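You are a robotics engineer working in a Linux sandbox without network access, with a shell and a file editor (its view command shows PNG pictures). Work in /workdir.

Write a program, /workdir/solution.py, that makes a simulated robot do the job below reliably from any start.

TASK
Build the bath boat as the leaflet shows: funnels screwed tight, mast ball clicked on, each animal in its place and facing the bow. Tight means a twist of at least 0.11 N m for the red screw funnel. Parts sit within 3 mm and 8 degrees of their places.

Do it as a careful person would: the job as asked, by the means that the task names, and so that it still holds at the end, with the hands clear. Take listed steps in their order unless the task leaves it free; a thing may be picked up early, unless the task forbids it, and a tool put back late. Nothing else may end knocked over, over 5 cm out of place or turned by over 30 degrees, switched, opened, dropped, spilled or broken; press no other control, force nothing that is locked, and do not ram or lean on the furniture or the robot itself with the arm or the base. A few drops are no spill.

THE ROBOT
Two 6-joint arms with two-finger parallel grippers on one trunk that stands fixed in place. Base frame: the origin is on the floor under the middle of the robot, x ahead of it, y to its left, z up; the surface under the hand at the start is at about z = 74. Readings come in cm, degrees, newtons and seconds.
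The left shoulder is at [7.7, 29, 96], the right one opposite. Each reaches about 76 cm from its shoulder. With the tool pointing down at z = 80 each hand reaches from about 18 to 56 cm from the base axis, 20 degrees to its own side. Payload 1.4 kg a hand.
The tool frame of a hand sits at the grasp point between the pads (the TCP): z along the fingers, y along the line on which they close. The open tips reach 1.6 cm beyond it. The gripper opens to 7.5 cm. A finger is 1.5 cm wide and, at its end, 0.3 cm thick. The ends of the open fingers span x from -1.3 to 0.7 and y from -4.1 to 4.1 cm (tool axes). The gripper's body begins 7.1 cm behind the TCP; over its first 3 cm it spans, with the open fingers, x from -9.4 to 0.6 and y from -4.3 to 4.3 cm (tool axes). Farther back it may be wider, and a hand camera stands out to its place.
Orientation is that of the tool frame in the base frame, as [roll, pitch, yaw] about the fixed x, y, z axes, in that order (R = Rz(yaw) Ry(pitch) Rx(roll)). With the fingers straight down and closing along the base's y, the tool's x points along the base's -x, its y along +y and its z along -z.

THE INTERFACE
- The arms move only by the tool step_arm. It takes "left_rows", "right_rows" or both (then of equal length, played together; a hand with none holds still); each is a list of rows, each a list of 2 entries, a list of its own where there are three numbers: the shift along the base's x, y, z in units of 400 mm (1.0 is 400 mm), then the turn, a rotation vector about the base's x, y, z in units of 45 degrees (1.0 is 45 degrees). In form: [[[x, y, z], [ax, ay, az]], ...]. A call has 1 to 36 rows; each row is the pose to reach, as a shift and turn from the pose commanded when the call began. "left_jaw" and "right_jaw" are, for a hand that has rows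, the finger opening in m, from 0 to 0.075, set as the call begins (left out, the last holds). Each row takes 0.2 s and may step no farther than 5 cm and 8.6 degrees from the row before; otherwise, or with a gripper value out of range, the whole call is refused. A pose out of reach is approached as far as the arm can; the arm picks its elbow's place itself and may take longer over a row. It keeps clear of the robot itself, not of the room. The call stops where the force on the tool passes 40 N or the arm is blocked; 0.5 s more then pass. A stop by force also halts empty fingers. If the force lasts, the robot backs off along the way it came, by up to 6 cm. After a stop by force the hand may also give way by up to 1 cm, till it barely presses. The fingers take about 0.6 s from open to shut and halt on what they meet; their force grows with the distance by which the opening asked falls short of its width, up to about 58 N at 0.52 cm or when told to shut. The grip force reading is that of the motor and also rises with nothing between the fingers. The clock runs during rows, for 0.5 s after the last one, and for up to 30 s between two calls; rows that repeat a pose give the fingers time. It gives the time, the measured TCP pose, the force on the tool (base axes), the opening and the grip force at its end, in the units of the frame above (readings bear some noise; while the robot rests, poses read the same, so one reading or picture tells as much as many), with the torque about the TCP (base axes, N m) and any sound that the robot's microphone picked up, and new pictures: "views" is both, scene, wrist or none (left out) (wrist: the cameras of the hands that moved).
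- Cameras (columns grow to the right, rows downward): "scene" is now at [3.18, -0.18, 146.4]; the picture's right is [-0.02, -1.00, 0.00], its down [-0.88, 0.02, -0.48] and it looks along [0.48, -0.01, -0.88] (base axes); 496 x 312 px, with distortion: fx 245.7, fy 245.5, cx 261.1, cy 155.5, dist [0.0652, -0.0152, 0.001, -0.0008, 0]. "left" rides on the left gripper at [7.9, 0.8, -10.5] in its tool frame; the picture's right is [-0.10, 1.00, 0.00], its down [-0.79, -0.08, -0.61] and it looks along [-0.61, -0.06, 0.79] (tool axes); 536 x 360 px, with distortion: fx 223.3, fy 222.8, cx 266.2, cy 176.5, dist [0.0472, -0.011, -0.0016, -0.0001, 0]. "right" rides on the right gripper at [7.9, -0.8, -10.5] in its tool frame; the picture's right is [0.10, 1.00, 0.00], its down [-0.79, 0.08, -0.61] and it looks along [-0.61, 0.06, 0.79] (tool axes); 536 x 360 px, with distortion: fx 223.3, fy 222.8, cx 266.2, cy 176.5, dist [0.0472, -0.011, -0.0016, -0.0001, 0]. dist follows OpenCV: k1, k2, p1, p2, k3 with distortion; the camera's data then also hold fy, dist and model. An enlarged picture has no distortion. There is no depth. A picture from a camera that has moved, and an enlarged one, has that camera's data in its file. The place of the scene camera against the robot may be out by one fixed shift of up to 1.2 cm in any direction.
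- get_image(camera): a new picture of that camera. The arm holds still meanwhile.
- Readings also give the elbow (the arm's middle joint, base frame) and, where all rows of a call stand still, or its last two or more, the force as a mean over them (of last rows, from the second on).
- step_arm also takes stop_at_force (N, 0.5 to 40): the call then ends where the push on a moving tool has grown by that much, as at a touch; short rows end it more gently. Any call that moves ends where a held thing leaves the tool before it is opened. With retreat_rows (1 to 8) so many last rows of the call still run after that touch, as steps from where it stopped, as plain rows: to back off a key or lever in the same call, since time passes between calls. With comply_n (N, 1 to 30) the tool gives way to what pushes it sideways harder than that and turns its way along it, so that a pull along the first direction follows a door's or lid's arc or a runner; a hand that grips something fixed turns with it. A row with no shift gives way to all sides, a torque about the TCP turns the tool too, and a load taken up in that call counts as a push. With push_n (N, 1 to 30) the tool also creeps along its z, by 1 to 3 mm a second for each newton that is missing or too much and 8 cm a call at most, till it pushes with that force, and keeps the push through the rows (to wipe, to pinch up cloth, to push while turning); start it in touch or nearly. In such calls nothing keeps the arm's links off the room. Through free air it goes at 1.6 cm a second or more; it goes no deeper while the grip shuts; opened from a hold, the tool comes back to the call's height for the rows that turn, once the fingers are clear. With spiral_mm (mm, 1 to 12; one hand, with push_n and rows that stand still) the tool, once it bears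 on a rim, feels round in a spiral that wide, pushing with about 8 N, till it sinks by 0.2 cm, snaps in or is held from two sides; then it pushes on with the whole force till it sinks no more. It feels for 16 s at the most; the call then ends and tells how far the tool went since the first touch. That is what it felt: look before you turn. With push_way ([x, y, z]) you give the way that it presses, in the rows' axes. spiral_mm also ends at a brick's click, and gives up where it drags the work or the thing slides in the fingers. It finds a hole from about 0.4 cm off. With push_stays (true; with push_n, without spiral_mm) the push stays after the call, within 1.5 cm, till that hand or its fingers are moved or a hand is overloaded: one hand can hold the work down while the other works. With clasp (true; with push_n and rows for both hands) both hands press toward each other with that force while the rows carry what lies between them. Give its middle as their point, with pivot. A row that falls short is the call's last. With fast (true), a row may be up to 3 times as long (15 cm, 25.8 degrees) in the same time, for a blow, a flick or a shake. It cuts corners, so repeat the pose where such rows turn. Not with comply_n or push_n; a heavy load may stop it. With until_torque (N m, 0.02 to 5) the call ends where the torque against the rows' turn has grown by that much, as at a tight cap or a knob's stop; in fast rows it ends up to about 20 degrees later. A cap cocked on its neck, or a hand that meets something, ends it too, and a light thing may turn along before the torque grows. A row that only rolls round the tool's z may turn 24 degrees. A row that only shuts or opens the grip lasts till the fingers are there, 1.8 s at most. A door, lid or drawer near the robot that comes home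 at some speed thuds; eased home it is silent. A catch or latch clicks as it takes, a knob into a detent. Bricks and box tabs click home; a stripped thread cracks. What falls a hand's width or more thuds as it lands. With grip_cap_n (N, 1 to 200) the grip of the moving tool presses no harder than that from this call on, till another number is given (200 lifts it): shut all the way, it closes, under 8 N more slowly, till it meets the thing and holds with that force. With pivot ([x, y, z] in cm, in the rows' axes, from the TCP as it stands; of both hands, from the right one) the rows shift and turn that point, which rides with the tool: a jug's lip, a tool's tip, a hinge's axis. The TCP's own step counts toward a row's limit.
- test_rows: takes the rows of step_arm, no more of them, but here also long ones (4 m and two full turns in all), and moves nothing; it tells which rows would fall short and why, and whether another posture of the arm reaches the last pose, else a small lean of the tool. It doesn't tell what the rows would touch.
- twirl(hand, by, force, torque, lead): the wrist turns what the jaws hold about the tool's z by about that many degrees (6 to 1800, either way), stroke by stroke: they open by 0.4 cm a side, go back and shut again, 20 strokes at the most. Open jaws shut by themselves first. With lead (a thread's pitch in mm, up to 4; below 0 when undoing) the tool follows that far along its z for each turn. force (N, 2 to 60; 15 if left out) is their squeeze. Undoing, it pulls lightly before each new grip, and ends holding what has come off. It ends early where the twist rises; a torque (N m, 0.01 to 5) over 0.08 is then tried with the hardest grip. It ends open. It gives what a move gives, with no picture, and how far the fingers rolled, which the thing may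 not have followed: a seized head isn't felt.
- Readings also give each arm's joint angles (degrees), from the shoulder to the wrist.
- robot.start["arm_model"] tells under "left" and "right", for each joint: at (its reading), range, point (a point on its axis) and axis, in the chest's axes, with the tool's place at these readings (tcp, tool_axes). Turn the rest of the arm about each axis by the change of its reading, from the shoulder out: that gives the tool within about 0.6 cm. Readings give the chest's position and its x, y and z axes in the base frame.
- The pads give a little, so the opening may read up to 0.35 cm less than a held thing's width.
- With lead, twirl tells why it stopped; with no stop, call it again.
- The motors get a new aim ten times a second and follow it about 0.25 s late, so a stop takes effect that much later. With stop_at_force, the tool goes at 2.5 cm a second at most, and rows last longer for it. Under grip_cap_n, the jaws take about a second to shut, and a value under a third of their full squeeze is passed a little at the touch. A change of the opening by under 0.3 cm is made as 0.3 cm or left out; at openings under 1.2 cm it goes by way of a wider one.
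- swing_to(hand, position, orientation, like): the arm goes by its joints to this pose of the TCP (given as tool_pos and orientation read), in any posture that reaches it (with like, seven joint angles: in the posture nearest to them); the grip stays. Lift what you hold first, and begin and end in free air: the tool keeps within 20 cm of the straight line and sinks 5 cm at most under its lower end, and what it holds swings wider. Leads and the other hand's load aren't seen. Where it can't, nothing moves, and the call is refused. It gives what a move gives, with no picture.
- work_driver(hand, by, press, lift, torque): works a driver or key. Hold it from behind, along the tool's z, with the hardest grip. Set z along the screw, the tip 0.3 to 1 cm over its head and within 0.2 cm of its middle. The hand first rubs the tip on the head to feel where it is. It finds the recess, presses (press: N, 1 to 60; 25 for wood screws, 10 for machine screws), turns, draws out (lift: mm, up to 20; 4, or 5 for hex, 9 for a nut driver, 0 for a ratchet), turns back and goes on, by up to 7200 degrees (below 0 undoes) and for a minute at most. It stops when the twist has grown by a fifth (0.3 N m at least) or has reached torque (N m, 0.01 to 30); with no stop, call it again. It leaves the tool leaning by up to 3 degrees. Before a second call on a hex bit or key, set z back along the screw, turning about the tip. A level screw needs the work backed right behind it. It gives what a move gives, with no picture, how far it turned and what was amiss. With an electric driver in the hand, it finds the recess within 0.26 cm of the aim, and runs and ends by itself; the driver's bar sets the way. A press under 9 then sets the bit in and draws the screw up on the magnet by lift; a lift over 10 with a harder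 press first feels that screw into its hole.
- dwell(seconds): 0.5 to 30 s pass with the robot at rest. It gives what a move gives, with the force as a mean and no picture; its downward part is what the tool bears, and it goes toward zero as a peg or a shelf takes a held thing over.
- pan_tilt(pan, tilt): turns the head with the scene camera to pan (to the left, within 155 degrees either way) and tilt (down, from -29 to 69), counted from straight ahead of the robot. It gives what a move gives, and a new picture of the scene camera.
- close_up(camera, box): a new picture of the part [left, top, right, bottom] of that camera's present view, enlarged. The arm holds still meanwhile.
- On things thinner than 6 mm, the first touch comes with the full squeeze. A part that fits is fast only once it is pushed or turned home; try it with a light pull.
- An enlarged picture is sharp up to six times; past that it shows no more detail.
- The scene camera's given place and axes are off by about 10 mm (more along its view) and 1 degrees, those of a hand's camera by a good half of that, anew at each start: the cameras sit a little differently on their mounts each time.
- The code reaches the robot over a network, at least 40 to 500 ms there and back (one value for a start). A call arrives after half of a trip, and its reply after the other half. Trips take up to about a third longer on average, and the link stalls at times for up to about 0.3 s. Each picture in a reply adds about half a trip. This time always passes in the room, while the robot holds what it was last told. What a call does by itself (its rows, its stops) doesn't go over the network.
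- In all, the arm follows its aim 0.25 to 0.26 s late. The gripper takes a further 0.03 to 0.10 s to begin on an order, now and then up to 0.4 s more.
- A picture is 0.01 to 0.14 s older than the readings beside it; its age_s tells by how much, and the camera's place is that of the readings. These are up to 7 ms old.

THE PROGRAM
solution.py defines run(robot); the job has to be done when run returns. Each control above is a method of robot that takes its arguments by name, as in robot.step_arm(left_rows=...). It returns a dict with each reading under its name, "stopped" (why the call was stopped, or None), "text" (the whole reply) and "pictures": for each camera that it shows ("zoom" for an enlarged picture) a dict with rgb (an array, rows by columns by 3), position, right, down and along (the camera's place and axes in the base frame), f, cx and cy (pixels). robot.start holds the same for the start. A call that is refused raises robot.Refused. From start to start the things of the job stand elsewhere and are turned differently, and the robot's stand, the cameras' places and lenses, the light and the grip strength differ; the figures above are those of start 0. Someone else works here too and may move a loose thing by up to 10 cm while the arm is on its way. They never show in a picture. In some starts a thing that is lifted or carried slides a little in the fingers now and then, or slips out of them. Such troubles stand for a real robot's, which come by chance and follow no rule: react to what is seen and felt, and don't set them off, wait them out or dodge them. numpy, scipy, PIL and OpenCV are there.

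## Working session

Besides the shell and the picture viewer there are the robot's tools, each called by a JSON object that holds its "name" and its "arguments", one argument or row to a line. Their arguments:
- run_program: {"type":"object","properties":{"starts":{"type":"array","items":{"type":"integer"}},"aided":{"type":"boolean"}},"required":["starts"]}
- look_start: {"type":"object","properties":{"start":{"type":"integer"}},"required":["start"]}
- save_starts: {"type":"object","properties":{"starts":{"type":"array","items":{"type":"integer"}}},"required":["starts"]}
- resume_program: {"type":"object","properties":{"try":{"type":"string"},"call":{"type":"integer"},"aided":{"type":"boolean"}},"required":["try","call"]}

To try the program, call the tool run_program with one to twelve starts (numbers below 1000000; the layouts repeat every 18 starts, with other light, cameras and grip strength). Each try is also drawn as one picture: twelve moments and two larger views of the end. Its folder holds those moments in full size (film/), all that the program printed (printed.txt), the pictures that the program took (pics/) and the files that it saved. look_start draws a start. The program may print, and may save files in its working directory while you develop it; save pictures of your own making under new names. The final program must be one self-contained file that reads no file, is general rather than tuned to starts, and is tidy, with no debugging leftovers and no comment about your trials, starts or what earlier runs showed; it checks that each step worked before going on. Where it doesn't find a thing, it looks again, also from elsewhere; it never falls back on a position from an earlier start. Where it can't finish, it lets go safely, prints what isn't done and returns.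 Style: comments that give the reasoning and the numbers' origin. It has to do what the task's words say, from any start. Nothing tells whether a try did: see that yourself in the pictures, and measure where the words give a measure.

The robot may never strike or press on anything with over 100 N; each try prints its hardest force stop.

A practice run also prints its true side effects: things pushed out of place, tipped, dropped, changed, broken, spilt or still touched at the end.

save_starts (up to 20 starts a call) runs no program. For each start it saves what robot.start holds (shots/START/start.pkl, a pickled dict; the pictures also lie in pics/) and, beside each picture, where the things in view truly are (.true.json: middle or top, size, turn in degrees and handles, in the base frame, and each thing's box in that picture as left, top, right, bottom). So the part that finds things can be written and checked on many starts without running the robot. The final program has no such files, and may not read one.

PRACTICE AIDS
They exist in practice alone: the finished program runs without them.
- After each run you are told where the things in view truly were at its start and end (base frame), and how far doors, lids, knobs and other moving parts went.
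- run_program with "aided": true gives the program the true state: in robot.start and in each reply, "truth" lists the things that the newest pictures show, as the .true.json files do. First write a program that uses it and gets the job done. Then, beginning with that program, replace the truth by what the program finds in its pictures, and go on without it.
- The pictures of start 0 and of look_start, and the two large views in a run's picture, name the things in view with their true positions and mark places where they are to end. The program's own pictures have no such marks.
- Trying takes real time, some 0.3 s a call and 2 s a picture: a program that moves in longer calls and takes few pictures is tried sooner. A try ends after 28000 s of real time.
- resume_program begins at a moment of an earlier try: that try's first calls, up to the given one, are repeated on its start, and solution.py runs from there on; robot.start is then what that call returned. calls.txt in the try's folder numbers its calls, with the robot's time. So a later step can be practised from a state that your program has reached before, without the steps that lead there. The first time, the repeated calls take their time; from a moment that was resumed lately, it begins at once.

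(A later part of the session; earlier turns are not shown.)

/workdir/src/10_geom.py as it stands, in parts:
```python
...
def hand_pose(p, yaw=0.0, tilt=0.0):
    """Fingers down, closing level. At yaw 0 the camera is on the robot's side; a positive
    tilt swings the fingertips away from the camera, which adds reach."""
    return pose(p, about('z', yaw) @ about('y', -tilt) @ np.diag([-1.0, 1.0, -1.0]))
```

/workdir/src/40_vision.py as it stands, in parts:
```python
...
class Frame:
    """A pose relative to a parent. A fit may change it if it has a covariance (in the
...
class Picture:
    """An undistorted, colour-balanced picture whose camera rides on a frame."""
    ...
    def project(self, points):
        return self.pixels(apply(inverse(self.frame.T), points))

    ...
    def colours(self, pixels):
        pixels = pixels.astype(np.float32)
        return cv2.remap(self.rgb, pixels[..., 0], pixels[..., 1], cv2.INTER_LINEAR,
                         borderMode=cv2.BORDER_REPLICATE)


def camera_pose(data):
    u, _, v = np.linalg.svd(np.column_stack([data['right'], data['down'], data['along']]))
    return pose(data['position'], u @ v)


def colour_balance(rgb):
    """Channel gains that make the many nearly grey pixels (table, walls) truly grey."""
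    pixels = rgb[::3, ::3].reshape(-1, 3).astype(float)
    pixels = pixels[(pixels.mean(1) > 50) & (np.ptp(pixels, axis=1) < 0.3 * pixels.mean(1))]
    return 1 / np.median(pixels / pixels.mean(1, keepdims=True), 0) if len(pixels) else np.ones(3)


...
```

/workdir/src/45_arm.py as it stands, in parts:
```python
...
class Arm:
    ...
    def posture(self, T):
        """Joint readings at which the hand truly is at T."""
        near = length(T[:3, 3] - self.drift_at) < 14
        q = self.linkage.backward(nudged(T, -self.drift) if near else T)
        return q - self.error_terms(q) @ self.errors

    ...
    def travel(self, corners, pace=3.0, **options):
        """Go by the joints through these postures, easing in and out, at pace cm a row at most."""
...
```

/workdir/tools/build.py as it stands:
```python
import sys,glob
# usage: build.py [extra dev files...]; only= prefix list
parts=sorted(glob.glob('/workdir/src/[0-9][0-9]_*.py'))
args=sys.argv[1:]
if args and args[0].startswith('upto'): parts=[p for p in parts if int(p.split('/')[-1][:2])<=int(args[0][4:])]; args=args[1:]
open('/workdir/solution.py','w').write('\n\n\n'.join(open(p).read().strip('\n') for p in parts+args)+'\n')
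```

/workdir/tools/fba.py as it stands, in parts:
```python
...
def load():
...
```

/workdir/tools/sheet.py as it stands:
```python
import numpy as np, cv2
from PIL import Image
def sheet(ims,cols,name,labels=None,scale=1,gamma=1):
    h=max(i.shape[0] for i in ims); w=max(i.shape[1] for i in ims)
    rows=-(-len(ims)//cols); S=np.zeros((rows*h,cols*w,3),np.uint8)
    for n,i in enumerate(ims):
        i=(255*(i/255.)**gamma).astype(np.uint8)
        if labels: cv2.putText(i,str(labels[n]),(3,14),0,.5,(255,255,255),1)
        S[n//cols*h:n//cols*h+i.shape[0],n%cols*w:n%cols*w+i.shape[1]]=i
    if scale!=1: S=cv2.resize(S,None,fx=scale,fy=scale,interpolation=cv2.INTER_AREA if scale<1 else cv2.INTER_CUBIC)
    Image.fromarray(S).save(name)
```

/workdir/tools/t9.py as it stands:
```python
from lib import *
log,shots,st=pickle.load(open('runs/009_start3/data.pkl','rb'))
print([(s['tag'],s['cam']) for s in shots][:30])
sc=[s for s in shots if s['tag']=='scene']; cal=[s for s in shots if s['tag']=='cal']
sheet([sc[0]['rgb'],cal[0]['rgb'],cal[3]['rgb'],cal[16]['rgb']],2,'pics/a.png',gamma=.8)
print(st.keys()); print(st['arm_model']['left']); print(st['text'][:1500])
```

View /workdir/pics/a.png

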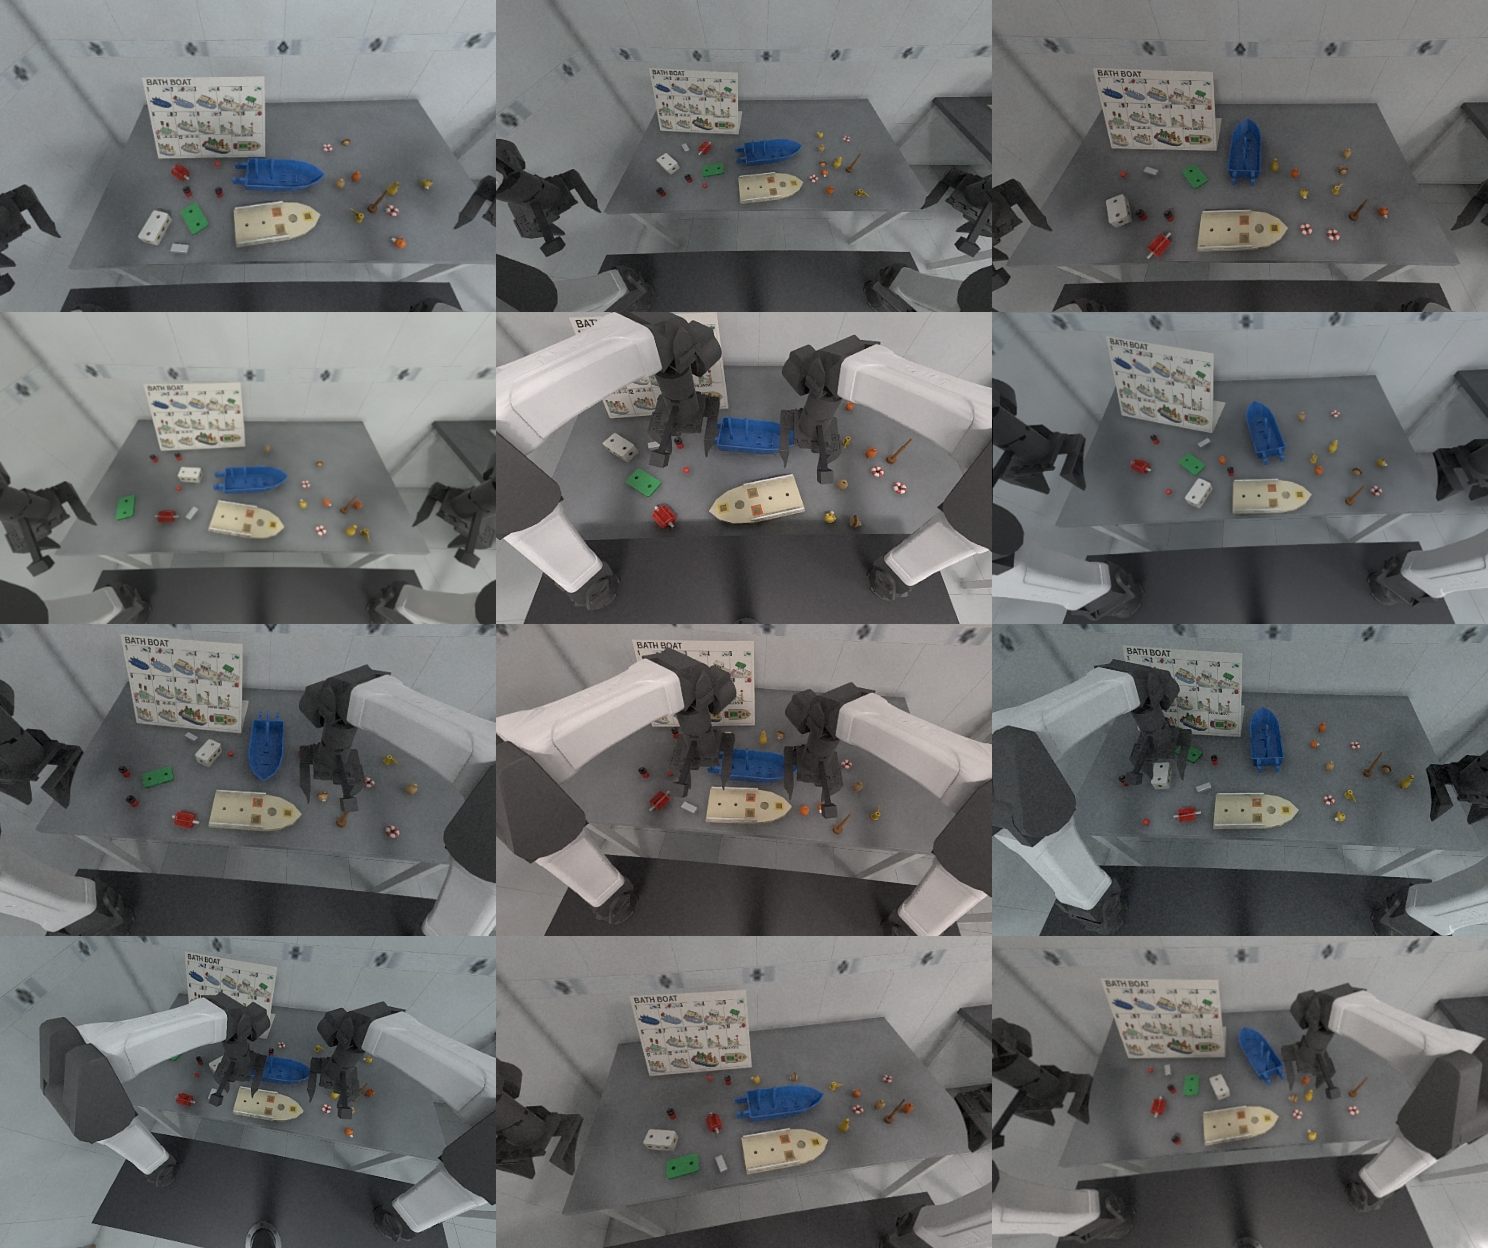

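```bash
cd /workdir; python tools/t9.py
```

```text
[('scene', 'scene'), ('tile', 'scene'), ('tile', 'scene'), ('tile', 'scene'), ('tile', 'scene'), ('tile', 'scene'), ('tile', 'scene'), ('tile', 'scene'), ('tile', 'scene'), ('scene', 'scene'), ('scene', 'scene'), ('own', 'left'), ('own', 'left'), ('own', 'left'), ('own', 'left'), ('own', 'left'), ('own', 'left'), ('own', 'left'), ('own', 'left'), ('own', 'left'), ('own', 'left'), ('own', 'left'), ('own', 'left'), ('cal', 'left'), ('cal', 'left'), ('cal', 'left'), ('cal', 'left'), ('cal', 'left'), ('cal', 'left'), ('cal', 'left')]
dict_keys(['stopped', 'text', 't', 'left_tool_pos', 'left_orientation', 'left_force', 'left_wrist_torque', 'left_grip_width', 'left_gripper_force', 'left_joint angles', 'left_elbow', 'right_tool_pos', 'right_orientation', 'right_force', 'right_wrist_torque', 'right_grip_width', 'right_gripper_force', 'right_joint angles', 'right_elbow', 'chest position', 'chest axes', 'head pan, tilt', 'pictures', 'arm_model'])
{'at': [-31.02, 4.97, 0.0, 92.9, 82.01, 90.66, -30.9], 'range': [[-148.0, 173.0], [-88.0, 118.0], [0.0, 0.0], [2.0, 175.0], [-88.0, 88.0], [2.0, 178.0], [-118.0, 118.0]], 'point': [[6.0, 30.0, -4.09], [7.72, 31.03, 0.0], [7.72, 31.03, 0.0], [9.68, 32.21, 26.3], [31.18, 45.14, 28.89], [34.58, 47.18, 21.5], [31.18, 45.19, 17.96]], 'axis': [[0.0, 0.0, -1.0], [-0.5153, 0.857, 0.0], [0.0, 0.0, 0.0], [-0.5153, 0.857, 0.0], [-0.5153, 0.857, 0.0], [0.857, 0.5153, 0.0023], [0.004, -0.0111, 0.9999]], 'slides': [False, False, False, False, False, False, False], 'tcp': [26.72, 45.32, 4.88], 'tool_axes': [[-1.0, -0.0022, 0.004], [-0.0021, 0.9999, 0.0111], [-0.004, 0.0111, -0.9999]]}
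t: 0.0
left_tool_pos: [26.72, 45.33, 100.88]
left_orientation: [179.4, -0.2, -179.9]
left_force: [0.2, 0.1, 0.9]
left_wrist_torque: [0.0, 0.0, 0.02]
left_grip_width: 7.5
left_gripper_force: 0.0
left_joint angles: [-31.0, 5.0, 0.0, 92.9, 82.0, 90.7, -30.9]
left_elbow: [9.7, 32.2, 122.3]
right_tool_pos: [25.91, -47.36, 96.76]
right_orientation: [-179.9, 0.1, 179.7]
right_force: [0.9, 0.8, 0.9]
right_wrist_torque: [0.03, -0.01, 0.03]
right_grip_width: 7.5
right_gripper_force: 0.0
right_joint angles: [-35.5, 5.7, 0.0, 101.4, 72.7, 90.1, -35.3]
right_elbow: [9.77, -32.7, 122.3]
chest position: [-0.01, -0.01, 95.99]
chest axes: [[1.0, 0.0, 0.0], [0.0, 1.0, 0.0], [0.0, 0.0, 1.0]]
head pan, tilt: [-4.0, 54.4]
```

View /workdir/pics/a.png

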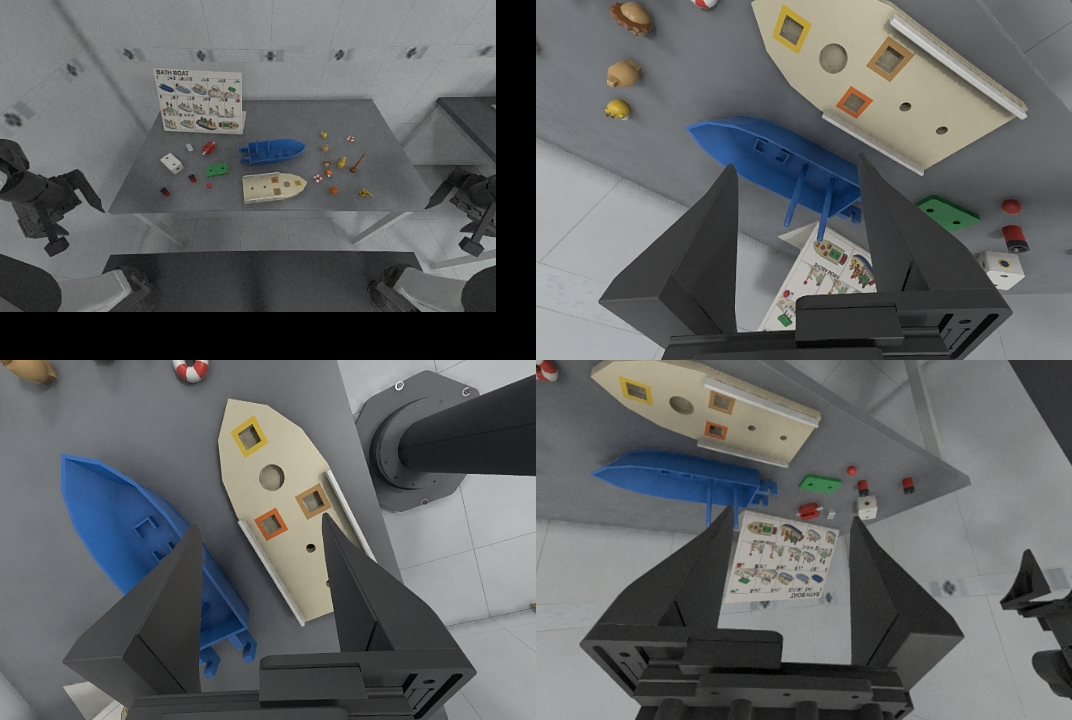

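```bash
cd /workdir; cat > src/x_tiles.py <<'E'
import sys,pickle
def run(robot):
    sys.stdout=open('log.txt','w')
    arms=[Arm(robot,k) for k in('left','right')]
    for a in arms:
        a.travel([a.posture(hand_pose((22,46*a.sign,98),45*a.sign,15))]); print(np.degrees(a.q-a.target))
    r=robot.pan_tilt(pan=0,tilt=55); full=r['pictures']['scene']; tiles=[]
    pic=Picture(full,Frame(camera_pose(full)),np.ones(3))
    px=pic.project(np.array([(x,y,z) for x in(16,86) for y in(-62,62) for z in(74,84)]))
    lo=np.maximum(px.min(0)-6,0); hi=np.minimum(px.max(0)+6,pic.size)
    for x in np.arange(lo[0],hi[0],78):
        for y in np.arange(lo[1],hi[1],48):
            x0=min(x,496-83); y0=min(y,312-52)
            tiles.append(robot.close_up(camera='scene',box=[float(x0),float(y0),float(x0+83),float(y0+52)])['pictures']['zoom'])
    pickle.dump((dict(robot.start),dict(r),tiles),open('tiles.pkl','wb'))
E
python tools/build.py src/x_tiles.py
```

```text
(no output)
```

{"name": "run_program", "arguments": {
  "starts": [0,1,4,5,7,11,15]
}}

```text
start 0: the program ran to its end; ended at 24 s after 38 calls; force stops 0; side effects: none; picture: runs/010_start0/film.png
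truly, at the start (base frame, cm): blue boat hull middle [51.8, -2.7, 80.1], turned -97.0 degrees; steel ballast bar middle [49.9, 30.5, 74.8], turned -75.0 degrees; red paddle wheel middle [24.3, 23.5, 76.1], turned 135.0 degrees; cream boat deck middle [28.9, -2.5, 75.4], turned 102.0 degrees; white boat cabin middle [48.1, 40.9, 76.0], turned 56.0 degrees; green cabin roof middle [36.1, 32.1, 74.5], turned -123.0 degrees; brown boat mast middle [43.3, -48.2, 80.3], turned -65.0 degrees; striped lifebuoy middle [33.2, -48.1, 74.6], turned 124.0 degrees; striped lifebuoy middle [39.0, -42.7, 74.6], turned 176.0 degrees; yellow pennant middle [49.4, -34.1, 75.5], turned -26.0 degrees; giraffe body middle [49.1, -25.3, 77.4], turned -117.0 degrees; giraffe head middle [23.9, -24.6, 75.8], turned -31.0 degrees; lion body middle [33.7, -29.8, 76.3], turned -132.0 degrees; lion head middle [22.2, -31.6, 75.8], turned -106.0 degrees; fox body middle [45.3, -41.5, 76.3], turned -164.0 degrees; fox head middle [66.9, -38.8, 75.7], turned 4.0 degrees
truly, at the end (base frame, cm): blue boat hull middle [51.8, -2.7, 80.1], turned -97.0 degrees; steel ballast bar middle [49.9, 30.5, 74.8], turned -75.0 degrees; red paddle wheel middle [24.3, 23.5, 76.1], turned 135.0 degrees; cream boat deck middle [28.9, -2.5, 75.4], turned 102.0 degrees; white boat cabin middle [48.1, 40.9, 76.0], turned 56.0 degrees; green cabin roof middle [36.1, 32.1, 74.5], turned -123.0 degrees; brown boat mast middle [43.3, -48.2, 80.3], turned -65.0 degrees; striped lifebuoy middle [33.2, -48.1, 74.6], turned 124.0 degrees; striped lifebuoy middle [39.0, -42.7, 74.6], turned 176.0 degrees; yellow pennant middle [49.4, -34.1, 75.5], turned -26.0 degrees; giraffe body middle [49.1, -25.3, 77.4], turned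 -117.0 degrees; giraffe head middle [23.9, -24.6, 75.8], turned -31.0 degrees; lion body middle [33.7, -29.8, 76.3], turned -132.0 degrees; lion head middle [22.2, -31.6, 75.8], turned -106.0 degrees; fox body middle [45.3, -41.5, 76.3], turned -164.0 degrees; fox head middle [66.9, -38.8, 75.7], turned 4.0 degrees

start 1: the program ran to its end; ended at 12 s after 31 calls; force stops 0; side effects: none; picture: runs/010_start1/film.png
truly, at the start (base frame, cm): blue boat hull middle [64.5, -5.6, 80.1], turned 11.0 degrees; steel ballast bar middle [60.0, 19.1, 74.8], turned 126.0 degrees; red paddle wheel middle [49.1, 41.6, 76.1], turned 153.0 degrees; cream boat deck middle [35.4, -7.0, 75.4], turned -91.0 degrees; white boat cabin middle [37.1, 18.9, 76.0], turned -28.0 degrees; green cabin roof middle [50.2, 23.2, 74.5], turned -130.0 degrees; brown boat mast middle [32.4, -33.8, 80.3], turned -82.0 degrees; striped lifebuoy middle [36.1, -44.2, 74.6], turned 106.0 degrees; striped lifebuoy middle [74.3, -38.6, 74.6], turned 105.0 degrees; yellow pennant middle [51.4, -24.5, 75.5], turned 179.0 degrees; giraffe body middle [54.4, -32.5, 77.4], turned -3.0 degrees; giraffe head middle [47.2, -49.6, 75.8], turned -119.0 degrees; lion body middle [71.9, -22.8, 76.3], turned -42.0 degrees; lion head middle [44.1, -39.5, 75.8], turned -35.0 degrees; fox body middle [44.5, -25.1, 76.3], turned -58.0 degrees; fox head middle [51.6, 11.4, 75.7], turned 6.0 degrees
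truly, at the end (base frame, cm): blue boat hull middle [64.5, -5.6, 80.1], turned 11.0 degrees; steel ballast bar middle [60.0, 19.1, 74.8], turned 126.0 degrees; red paddle wheel middle [49.1, 41.6, 76.1], turned 153.0 degrees; cream boat deck middle [35.4, -7.0, 75.4], turned -91.0 degrees; white boat cabin middle [37.1, 18.9, 76.0], turned -28.0 degrees; green cabin roof middle [50.2, 23.2, 74.5], turned -130.0 degrees; brown boat mast middle [32.4, -33.8, 80.3], turned -82.0 degrees; striped lifebuoy middle [36.1, -44.2, 74.6], turned 106.0 degrees; striped lifebuoy middle [74.3, -38.6, 74.6], turned 105.0 degrees; yellow pennant middle [51.4, -24.5, 75.5], turned 179.0 degrees; giraffe body middle [54.4, -32.5, 77.4], turned -3.0 degrees; giraffe head middle [47.2, -49.6, 75.8], turned -119.0 degrees; lion body middle [71.9, -22.8, 76.3], turned -42.0 degrees; lion head middle [44.1, -39.5, 75.8], turned -35.0 degrees; fox body middle [44.5, -25.1, 76.3], turned -58.0 degrees; fox head middle [51.6, 11.4, 75.7], turned 6.0 degrees

start 4: the program ran to its end; ended at 10 s after 38 calls; force stops 0; side effects: none; picture: runs/010_start4/film.png
truly, at the start (base frame, cm): blue boat hull middle [64.1, 3.7, 80.1], turned -180.0 degrees; steel ballast bar middle [68.1, 32.7, 74.8], turned 60.0 degrees; red paddle wheel middle [33.9, 26.0, 76.1], turned -10.0 degrees; cream boat deck middle [38.8, 5.0, 75.4], turned -90.0 degrees; white boat cabin middle [60.1, 24.2, 76.0], turned -25.0 degrees; green cabin roof middle [49.4, 39.8, 74.5], turned -65.0 degrees; brown boat mast middle [37.2, -20.9, 80.3], turned -104.0 degrees; striped lifebuoy middle [35.7, -35.4, 74.6], turned -80.0 degrees; striped lifebuoy middle [52.6, -31.2, 74.6],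 turned -163.0 degrees; yellow pennant middle [61.3, -40.1, 75.5], turned 52.0 degrees; giraffe body middle [49.8, -10.4, 77.4], turned -150.0 degrees; giraffe head middle [44.0, -22.4, 75.8], turned -167.0 degrees; lion body middle [50.2, -43.5, 76.3], turned -132.0 degrees; lion head middle [45.4, -15.8, 75.8], turned -169.0 degrees; fox body middle [62.4, -9.2, 76.3], turned -78.0 degrees; fox head middle [61.4, -16.6, 75.7], turned -100.0 degrees
truly, at the end (base frame, cm): blue boat hull middle [64.1, 3.7, 80.1], turned -180.0 degrees; steel ballast bar middle [68.1, 32.7, 74.8], turned 60.0 degrees; red paddle wheel middle [33.9, 26.0, 76.1], turned -10.0 degrees; cream boat deck middle [38.8, 5.0, 75.4], turned -90.0 degrees; white boat cabin middle [60.1, 24.2, 76.0], turned -25.0 degrees; green cabin roof middle [49.4, 39.8, 74.5], turned -65.0 degrees; brown boat mast middle [37.2, -20.9, 80.3], turned -104.0 degrees; striped lifebuoy middle [35.7, -35.4, 74.6], turned -80.0 degrees; striped lifebuoy middle [52.6, -31.2, 74.6], turned -163.0 degrees; yellow pennant middle [61.3, -40.1, 75.5], turned 52.0 degrees; giraffe body middle [49.8, -10.4, 77.4], turned -150.0 degrees; giraffe head middle [44.0, -22.4, 75.8], turned -167.0 degrees; lion body middle [50.2, -43.5, 76.3], turned -132.0 degrees; lion head middle [45.4, -15.8, 75.8], turned -169.0 degrees; fox body middle [62.4, -9.2, 76.3], turned -78.0 degrees; fox head middle [61.4, -16.6, 75.7], turned -100.0 degrees

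start 5: the program ran to its end; ended at 21 s after 38 calls; force stops 0; side effects: none; picture: runs/010_start5/film.png
truly, at the start (base frame, cm): blue boat hull middle [52.9, 5.1, 80.1], turned -91.0 degrees; steel ballast bar middle [35.3, 24.9, 74.8], turned 69.0 degrees; red paddle wheel middle [36.4, 34.7, 76.1], turned -117.0 degrees; cream boat deck middle [38.0, 5.0, 75.4], turned -87.0 degrees; white boat cabin middle [64.3, 19.5, 76.0], turned 102.0 degrees; green cabin roof middle [57.2, 32.1, 74.5], turned 80.0 degrees; brown boat mast middle [32.5, -23.5, 80.3], turned -77.0 degrees; striped lifebuoy middle [59.0, -29.3, 74.6], turned -159.0 degrees; striped lifebuoy middle [56.8, -18.2, 74.6], turned 106.0 degrees; yellow pennant middle [39.6, -36.6, 75.5], turned 158.0 degrees; giraffe body middle [66.6, 2.9, 77.4], turned 78.0 degrees; giraffe head middle [63.8, -19.8, 75.8], turned -74.0 degrees; lion body middle [48.5, -31.5, 76.3], turned -162.0 degrees; lion head middle [70.1, -3.8, 75.8], turned 159.0 degrees; fox body middle [37.5, -12.9, 76.3], turned -115.0 degrees; fox head middle [39.2, -18.8, 75.7], turned 162.0 degrees
truly, at the end (base frame, cm): blue boat hull middle [52.9, 5.1, 80.1], turned -91.0 degrees; steel ballast bar middle [35.3, 24.9, 74.8], turned 69.0 degrees; red paddle wheel middle [36.4, 34.7, 76.1], turned -117.0 degrees; cream boat deck middle [38.0, 5.0, 75.4], turned -87.0 degrees; white boat cabin middle [64.3, 19.5, 76.0], turned 102.0 degrees; green cabin roof middle [57.2, 32.1, 74.5], turned 80.0 degrees; brown boat mast middle [32.5, -23.5, 80.3], turned -77.0 degrees; striped lifebuoy middle [59.0, -29.3, 74.6], turned -159.0 degrees; striped lifebuoy middle [56.8, -18.2, 74.6], turned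 106.0 degrees; yellow pennant middle [39.6, -36.6, 75.5], turned 158.0 degrees; giraffe body middle [66.6, 2.9, 77.4], turned 78.0 degrees; giraffe head middle [63.8, -19.8, 75.8], turned -74.0 degrees; lion body middle [48.5, -31.5, 76.3], turned -162.0 degrees; lion head middle [70.1, -3.8, 75.8], turned 159.0 degrees; fox body middle [37.5, -12.9, 76.3], turned -115.0 degrees; fox head middle [39.2, -18.8, 75.7], turned 162.0 degrees

start 7: the program ran to its end; ended at 11 s after 27 calls; force stops 0; side effects: none; picture: runs/010_start7/film.png
truly, at the start (base frame, cm): blue boat hull middle [54.1, 4.8, 80.1], turned -90.0 degrees; steel ballast bar middle [38.0, 29.5, 74.8], turned -2.0 degrees; red paddle wheel middle [33.1, 39.3, 76.1], turned -7.0 degrees; cream boat deck middle [37.3, 5.0, 75.4], turned -90.0 degrees; white boat cabin middle [52.7, 30.1, 76.0], turned 138.0 degrees; green cabin roof middle [56.2, 56.1, 74.5], turned 72.0 degrees; brown boat mast middle [47.2, -28.7, 80.3], turned -119.0 degrees; striped lifebuoy middle [40.4, -18.1, 74.6], turned 140.0 degrees; striped lifebuoy middle [71.3, 4.6, 74.6], turned 93.0 degrees; yellow pennant middle [71.0, -14.1, 75.5], turned 78.0 degrees; giraffe body middle [46.8, -20.7, 77.4], turned 146.0 degrees; giraffe head middle [68.7, -35.6, 75.8], turned 81.0 degrees; lion body middle [40.5, -26.7, 76.3], turned -21.0 degrees; lion head middle [57.0, -24.8, 75.8], turned -137.0 degrees; fox body middle [50.3, -34.6, 76.3], turned -19.0 degrees; fox head middle [31.6, -26.4, 75.7], turned -147.0 degrees
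truly, at the end (base frame, cm): blue boat hull middle [54.1, 4.8, 80.1], turned -90.0 degrees; steel ballast bar middle [38.0, 29.5, 74.8], turned -2.0 degrees; red paddle wheel middle [33.1, 39.3, 76.1], turned -7.0 degrees; cream boat deck middle [37.3, 5.0, 75.4], turned -90.0 degrees; white boat cabin middle [52.7, 30.1, 76.0], turned 138.0 degrees; green cabin roof middle [56.2, 56.1, 74.5], turned 72.0 degrees; brown boat mast middle [47.2, -28.7, 80.3], turned -119.0 degrees; striped lifebuoy middle [40.4, -18.1, 74.6], turned 140.0 degrees; striped lifebuoy middle [71.3, 4.6, 74.6], turned 93.0 degrees; yellow pennant middle [71.0, -14.1, 75.5], turned 78.0 degrees; giraffe body middle [46.8, -20.7, 77.4], turned 146.0 degrees; giraffe head middle [68.7, -35.6, 75.8], turned 81.0 degrees; lion body middle [40.5, -26.7, 76.3], turned -21.0 degrees; lion head middle [57.0, -24.8, 75.8], turned -137.0 degrees; fox body middle [50.3, -34.6, 76.3], turned -19.0 degrees; fox head middle [31.6, -26.4, 75.7], turned -147.0 degrees

start 11: the program ran to its end; ended at 14 s after 38 calls; force stops 0; side effects: none; picture: runs/010_start11/film.png
truly, at the start (base frame, cm): blue boat hull middle [66.9, -10.2, 80.1], turned -21.0 degrees; steel ballast bar middle [56.1, 7.7, 74.8], turned 67.0 degrees; red paddle wheel middle [33.9, 24.3, 76.1], turned 51.0 degrees; cream boat deck middle [41.4, -7.2, 75.4], turned -91.0 degrees; white boat cabin middle [52.4, 34.9, 76.0], turned -166.0 degrees; green cabin roof middle [47.4, 16.3, 74.5], turned -20.0 degrees; brown boat mast middle [51.0, -48.0, 80.3], turned -129.0 degrees; striped lifebuoy middle [40.9, -25.9, 74.6], turned -2.0 degrees; striped lifebuoy middle [40.4, -33.2, 74.6], turned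 -24.0 degrees; yellow pennant middle [62.6, -45.8, 75.5], turned -37.0 degrees; giraffe body middle [57.9, -33.0, 77.4], turned -88.0 degrees; giraffe head middle [35.7, -51.1, 75.8], turned -49.0 degrees; lion body middle [37.4, -42.2, 76.3], turned -79.0 degrees; lion head middle [71.3, -26.7, 75.8], turned 98.0 degrees; fox body middle [50.8, -31.9, 76.3], turned -145.0 degrees; fox head middle [67.2, -33.6, 75.7], turned -57.0 degrees
truly, at the end (base frame, cm): blue boat hull middle [66.9, -10.2, 80.1], turned -21.0 degrees; steel ballast bar middle [56.1, 7.7, 74.8], turned 67.0 degrees; red paddle wheel middle [33.9, 24.3, 76.1], turned 51.0 degrees; cream boat deck middle [41.4, -7.2, 75.4], turned -91.0 degrees; white boat cabin middle [52.4, 34.9, 76.0], turned -166.0 degrees; green cabin roof middle [47.4, 16.3, 74.5], turned -20.0 degrees; brown boat mast middle [51.0, -48.0, 80.3], turned -129.0 degrees; striped lifebuoy middle [40.9, -25.9, 74.6], turned -2.0 degrees; striped lifebuoy middle [40.4, -33.2, 74.6], turned -24.0 degrees; yellow pennant middle [62.6, -45.8, 75.5], turned -37.0 degrees; giraffe body middle [57.9, -33.0, 77.4], turned -88.0 degrees; giraffe head middle [35.7, -51.1, 75.8], turned -49.0 degrees; lion body middle [37.4, -42.2, 76.3], turned -79.0 degrees; lion head middle [71.3, -26.7, 75.8], turned 98.0 degrees; fox body middle [50.8, -31.9, 76.3], turned -145.0 degrees; fox head middle [67.2, -33.6, 75.7], turned -57.0 degrees

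start 15: the program ran to its end; ended at 22 s after 27 calls; force stops 0; side effects: none; picture: runs/010_start15/film.png
truly, at the start (base frame, cm): blue boat hull middle [53.8, 7.4, 80.1], turned -89.0 degrees; steel ballast bar middle [49.3, 47.1, 74.8], turned 123.0 degrees; red paddle wheel middle [36.1, 26.4, 76.1], turned 164.0 degrees; cream boat deck middle [38.6, 5.0, 75.4], turned -85.0 degrees; white boat cabin middle [64.5, 31.4, 76.0], turned 25.0 degrees; green cabin roof middle [49.3, 29.4, 74.5], turned -167.0 degrees; brown boat mast middle [40.0, -33.1, 80.3], turned -120.0 degrees; striped lifebuoy middle [69.7, 2.2, 74.6], turned 120.0 degrees; striped lifebuoy middle [43.6, -18.9, 74.6], turned 41.0 degrees; yellow pennant middle [67.3, -26.3, 75.5], turned 134.0 degrees; giraffe body middle [46.6, -25.3, 77.4], turned 90.0 degrees; giraffe head middle [57.1, -30.4, 75.8], turned -52.0 degrees; lion body middle [33.0, -29.7, 76.3], turned 13.0 degrees; lion head middle [33.5, -13.8, 75.8], turned -142.0 degrees; fox body middle [64.8, -15.2, 76.3], turned -10.0 degrees; fox head middle [65.0, 16.2, 75.7], turned 61.0 degrees
truly, at the end (base frame, cm): blue boat hull middle [53.8, 7.4, 80.1], turned -89.0 degrees; steel ballast bar middle [49.3, 47.1, 74.8], turned 123.0 degrees; red paddle wheel middle [36.1, 26.4, 76.1], turned 164.0 degrees; cream boat deck middle [38.6, 5.0, 75.4], turned -85.0 degrees; white boat cabin middle [64.5, 31.4, 76.0], turned 25.0 degrees; green cabin roof middle [49.3, 29.4, 74.5], turned -167.0 degrees; brown boat mast middle [40.0, -33.1, 80.3], turned -120.0 degrees; striped lifebuoy middle [69.7, 2.2, 74.6], turned 120.0 degrees; striped lifebuoy middle [43.6, -18.9, 74.6], turned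 41.0 degrees; yellow pennant middle [67.3, -26.3, 75.5], turned 134.0 degrees; giraffe body middle [46.6, -25.3, 77.4], turned 90.0 degrees; giraffe head middle [57.1, -30.4, 75.8], turned -52.0 degrees; lion body middle [33.0, -29.7, 76.3], turned 13.0 degrees; lion head middle [33.5, -13.8, 75.8], turned -142.0 degrees; fox body middle [64.8, -15.2, 76.3], turned -10.0 degrees; fox head middle [65.0, 16.2, 75.7], turned 61.0 degrees
```

```bash
cd /workdir; cat runs/010_start0/log.txt runs/010_start7/log.txt; cat > tools/fake.py <<'E'
from lib import *
class Fake:
    def __init__(s,n):
        s.start,s.r,tiles=pickle.load(open(f'/workdir/runs/010_start{n}/tiles.pkl','rb')); s.full=s.r['pictures']['scene']; f=s.full
        s.F=f['f']*6; s.c=(np.array([f['cx'],f['cy']])+.5)*6-.5
        ideal=np.array([[s.F,0,s.c[0]],[0,s.F,s.c[1]],[0,0,1]]); real=np.array([[f['f'],0,f['cx']],[0,f['fy'],f['cy']],[0,0,1]])
        s.big=cv2.remap(f['rgb'],*cv2.initUndistortRectifyMap(real,np.array(f['dist'],float),None,ideal,(496*6,312*6),cv2.CV_32FC1),cv2.INTER_CUBIC)
        for t in tiles:
            k=s.F/t['f']; M=np.array([[k,0,s.c[0]-k*t['cx']],[0,k,s.c[1]-k*t['cy']]])
            w=cv2.warpAffine(t['rgb'],M,s.big.shape[1::-1],flags=cv2.INTER_CUBIC,borderMode=cv2.BORDER_REPLICATE); m=cv2.warpAffine(np.ones(t['rgb'].shape[:2],np.uint8),M,s.big.shape[1::-1],flags=cv2.INTER_NEAREST)>0
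            s.big[m]=w[m]
        s.n=0; s.t0=tiles[0]
    def pan_tilt(s,**k): return s.r
    def get_image(s,camera): return s.r
    def close_up(s,camera,box):
        s.n+=1; l,t,r,b=box; z=min(496/(r-l),312/(b-t)); k=z/6; M=np.array([[k,0,-l*z],[0,k,-t*z]])
        src=cv2.GaussianBlur(s.big,(0,0),.4/k) if k<.8 else s.big
        p={a:s.full[a] for a in('position','right','down','along')}
        p.update(rgb=cv2.warpAffine(src,M,(int((r-l)*z),int((b-t)*z)),flags=cv2.INTER_CUBIC),f=s.F*k,cx=s.c[0]*k-l*z,cy=s.c[1]*k-t*z)
        return {'pictures':{'zoom':p}}
E
cat > tools/t9.py <<'E'
from fake import *
ims=[]
for n in(0,1,4,5,7,11):
    R=Fake(n); f=R.full; print({k:v for k,v in R.t0.items() if k!='rgb'},R.t0['rgb'].shape,f['f']) if n==0 else 0
    pic=Picture(dict(rgb=R.big,f=R.F,cx=R.c[0],cy=R.c[1]),Frame(camera_pose(f)),colour_balance(f['rgb']))
    X,Y=np.meshgrid(np.arange(90,12,-.25),np.arange(66,-66,-.25),indexing='ij')
    ims.append(np.clip(pic.colours(pic.project(np.stack([X,Y,X*0+75],-1))),0,255).astype(np.uint8))
sheet(ims,3,'pics/a.png',gamma=.8)
E
python tools/t9.py
```

```text
[ 0.09538876 -0.26399462  0.11967584 -0.05408559  0.30360822  0.38157598]
[ 0.05480451  0.07056604 -0.25133735  0.18081364  1.01418445  0.05293752]
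[ 0.59471082 -0.31124314  0.1990627  -0.29424139 -0.76887408  0.4770627 ]
[-0.54220427 -0.35515493  0.04432039 -0.29751603  0.72761267 -0.61869262]
{'position': array([  4.17,   0.01, 147.35]), 'right': array([ 0., -1.,  0.]), 'down': array([-0.82, -0.  , -0.57]), 'along': array([ 0.57,  0.  , -0.82]), 'f': 1509.5, 'cx': 1526.1, 'cy': 489.5, 'age_s': 0.084} (312, 496, 3) 245.7
```

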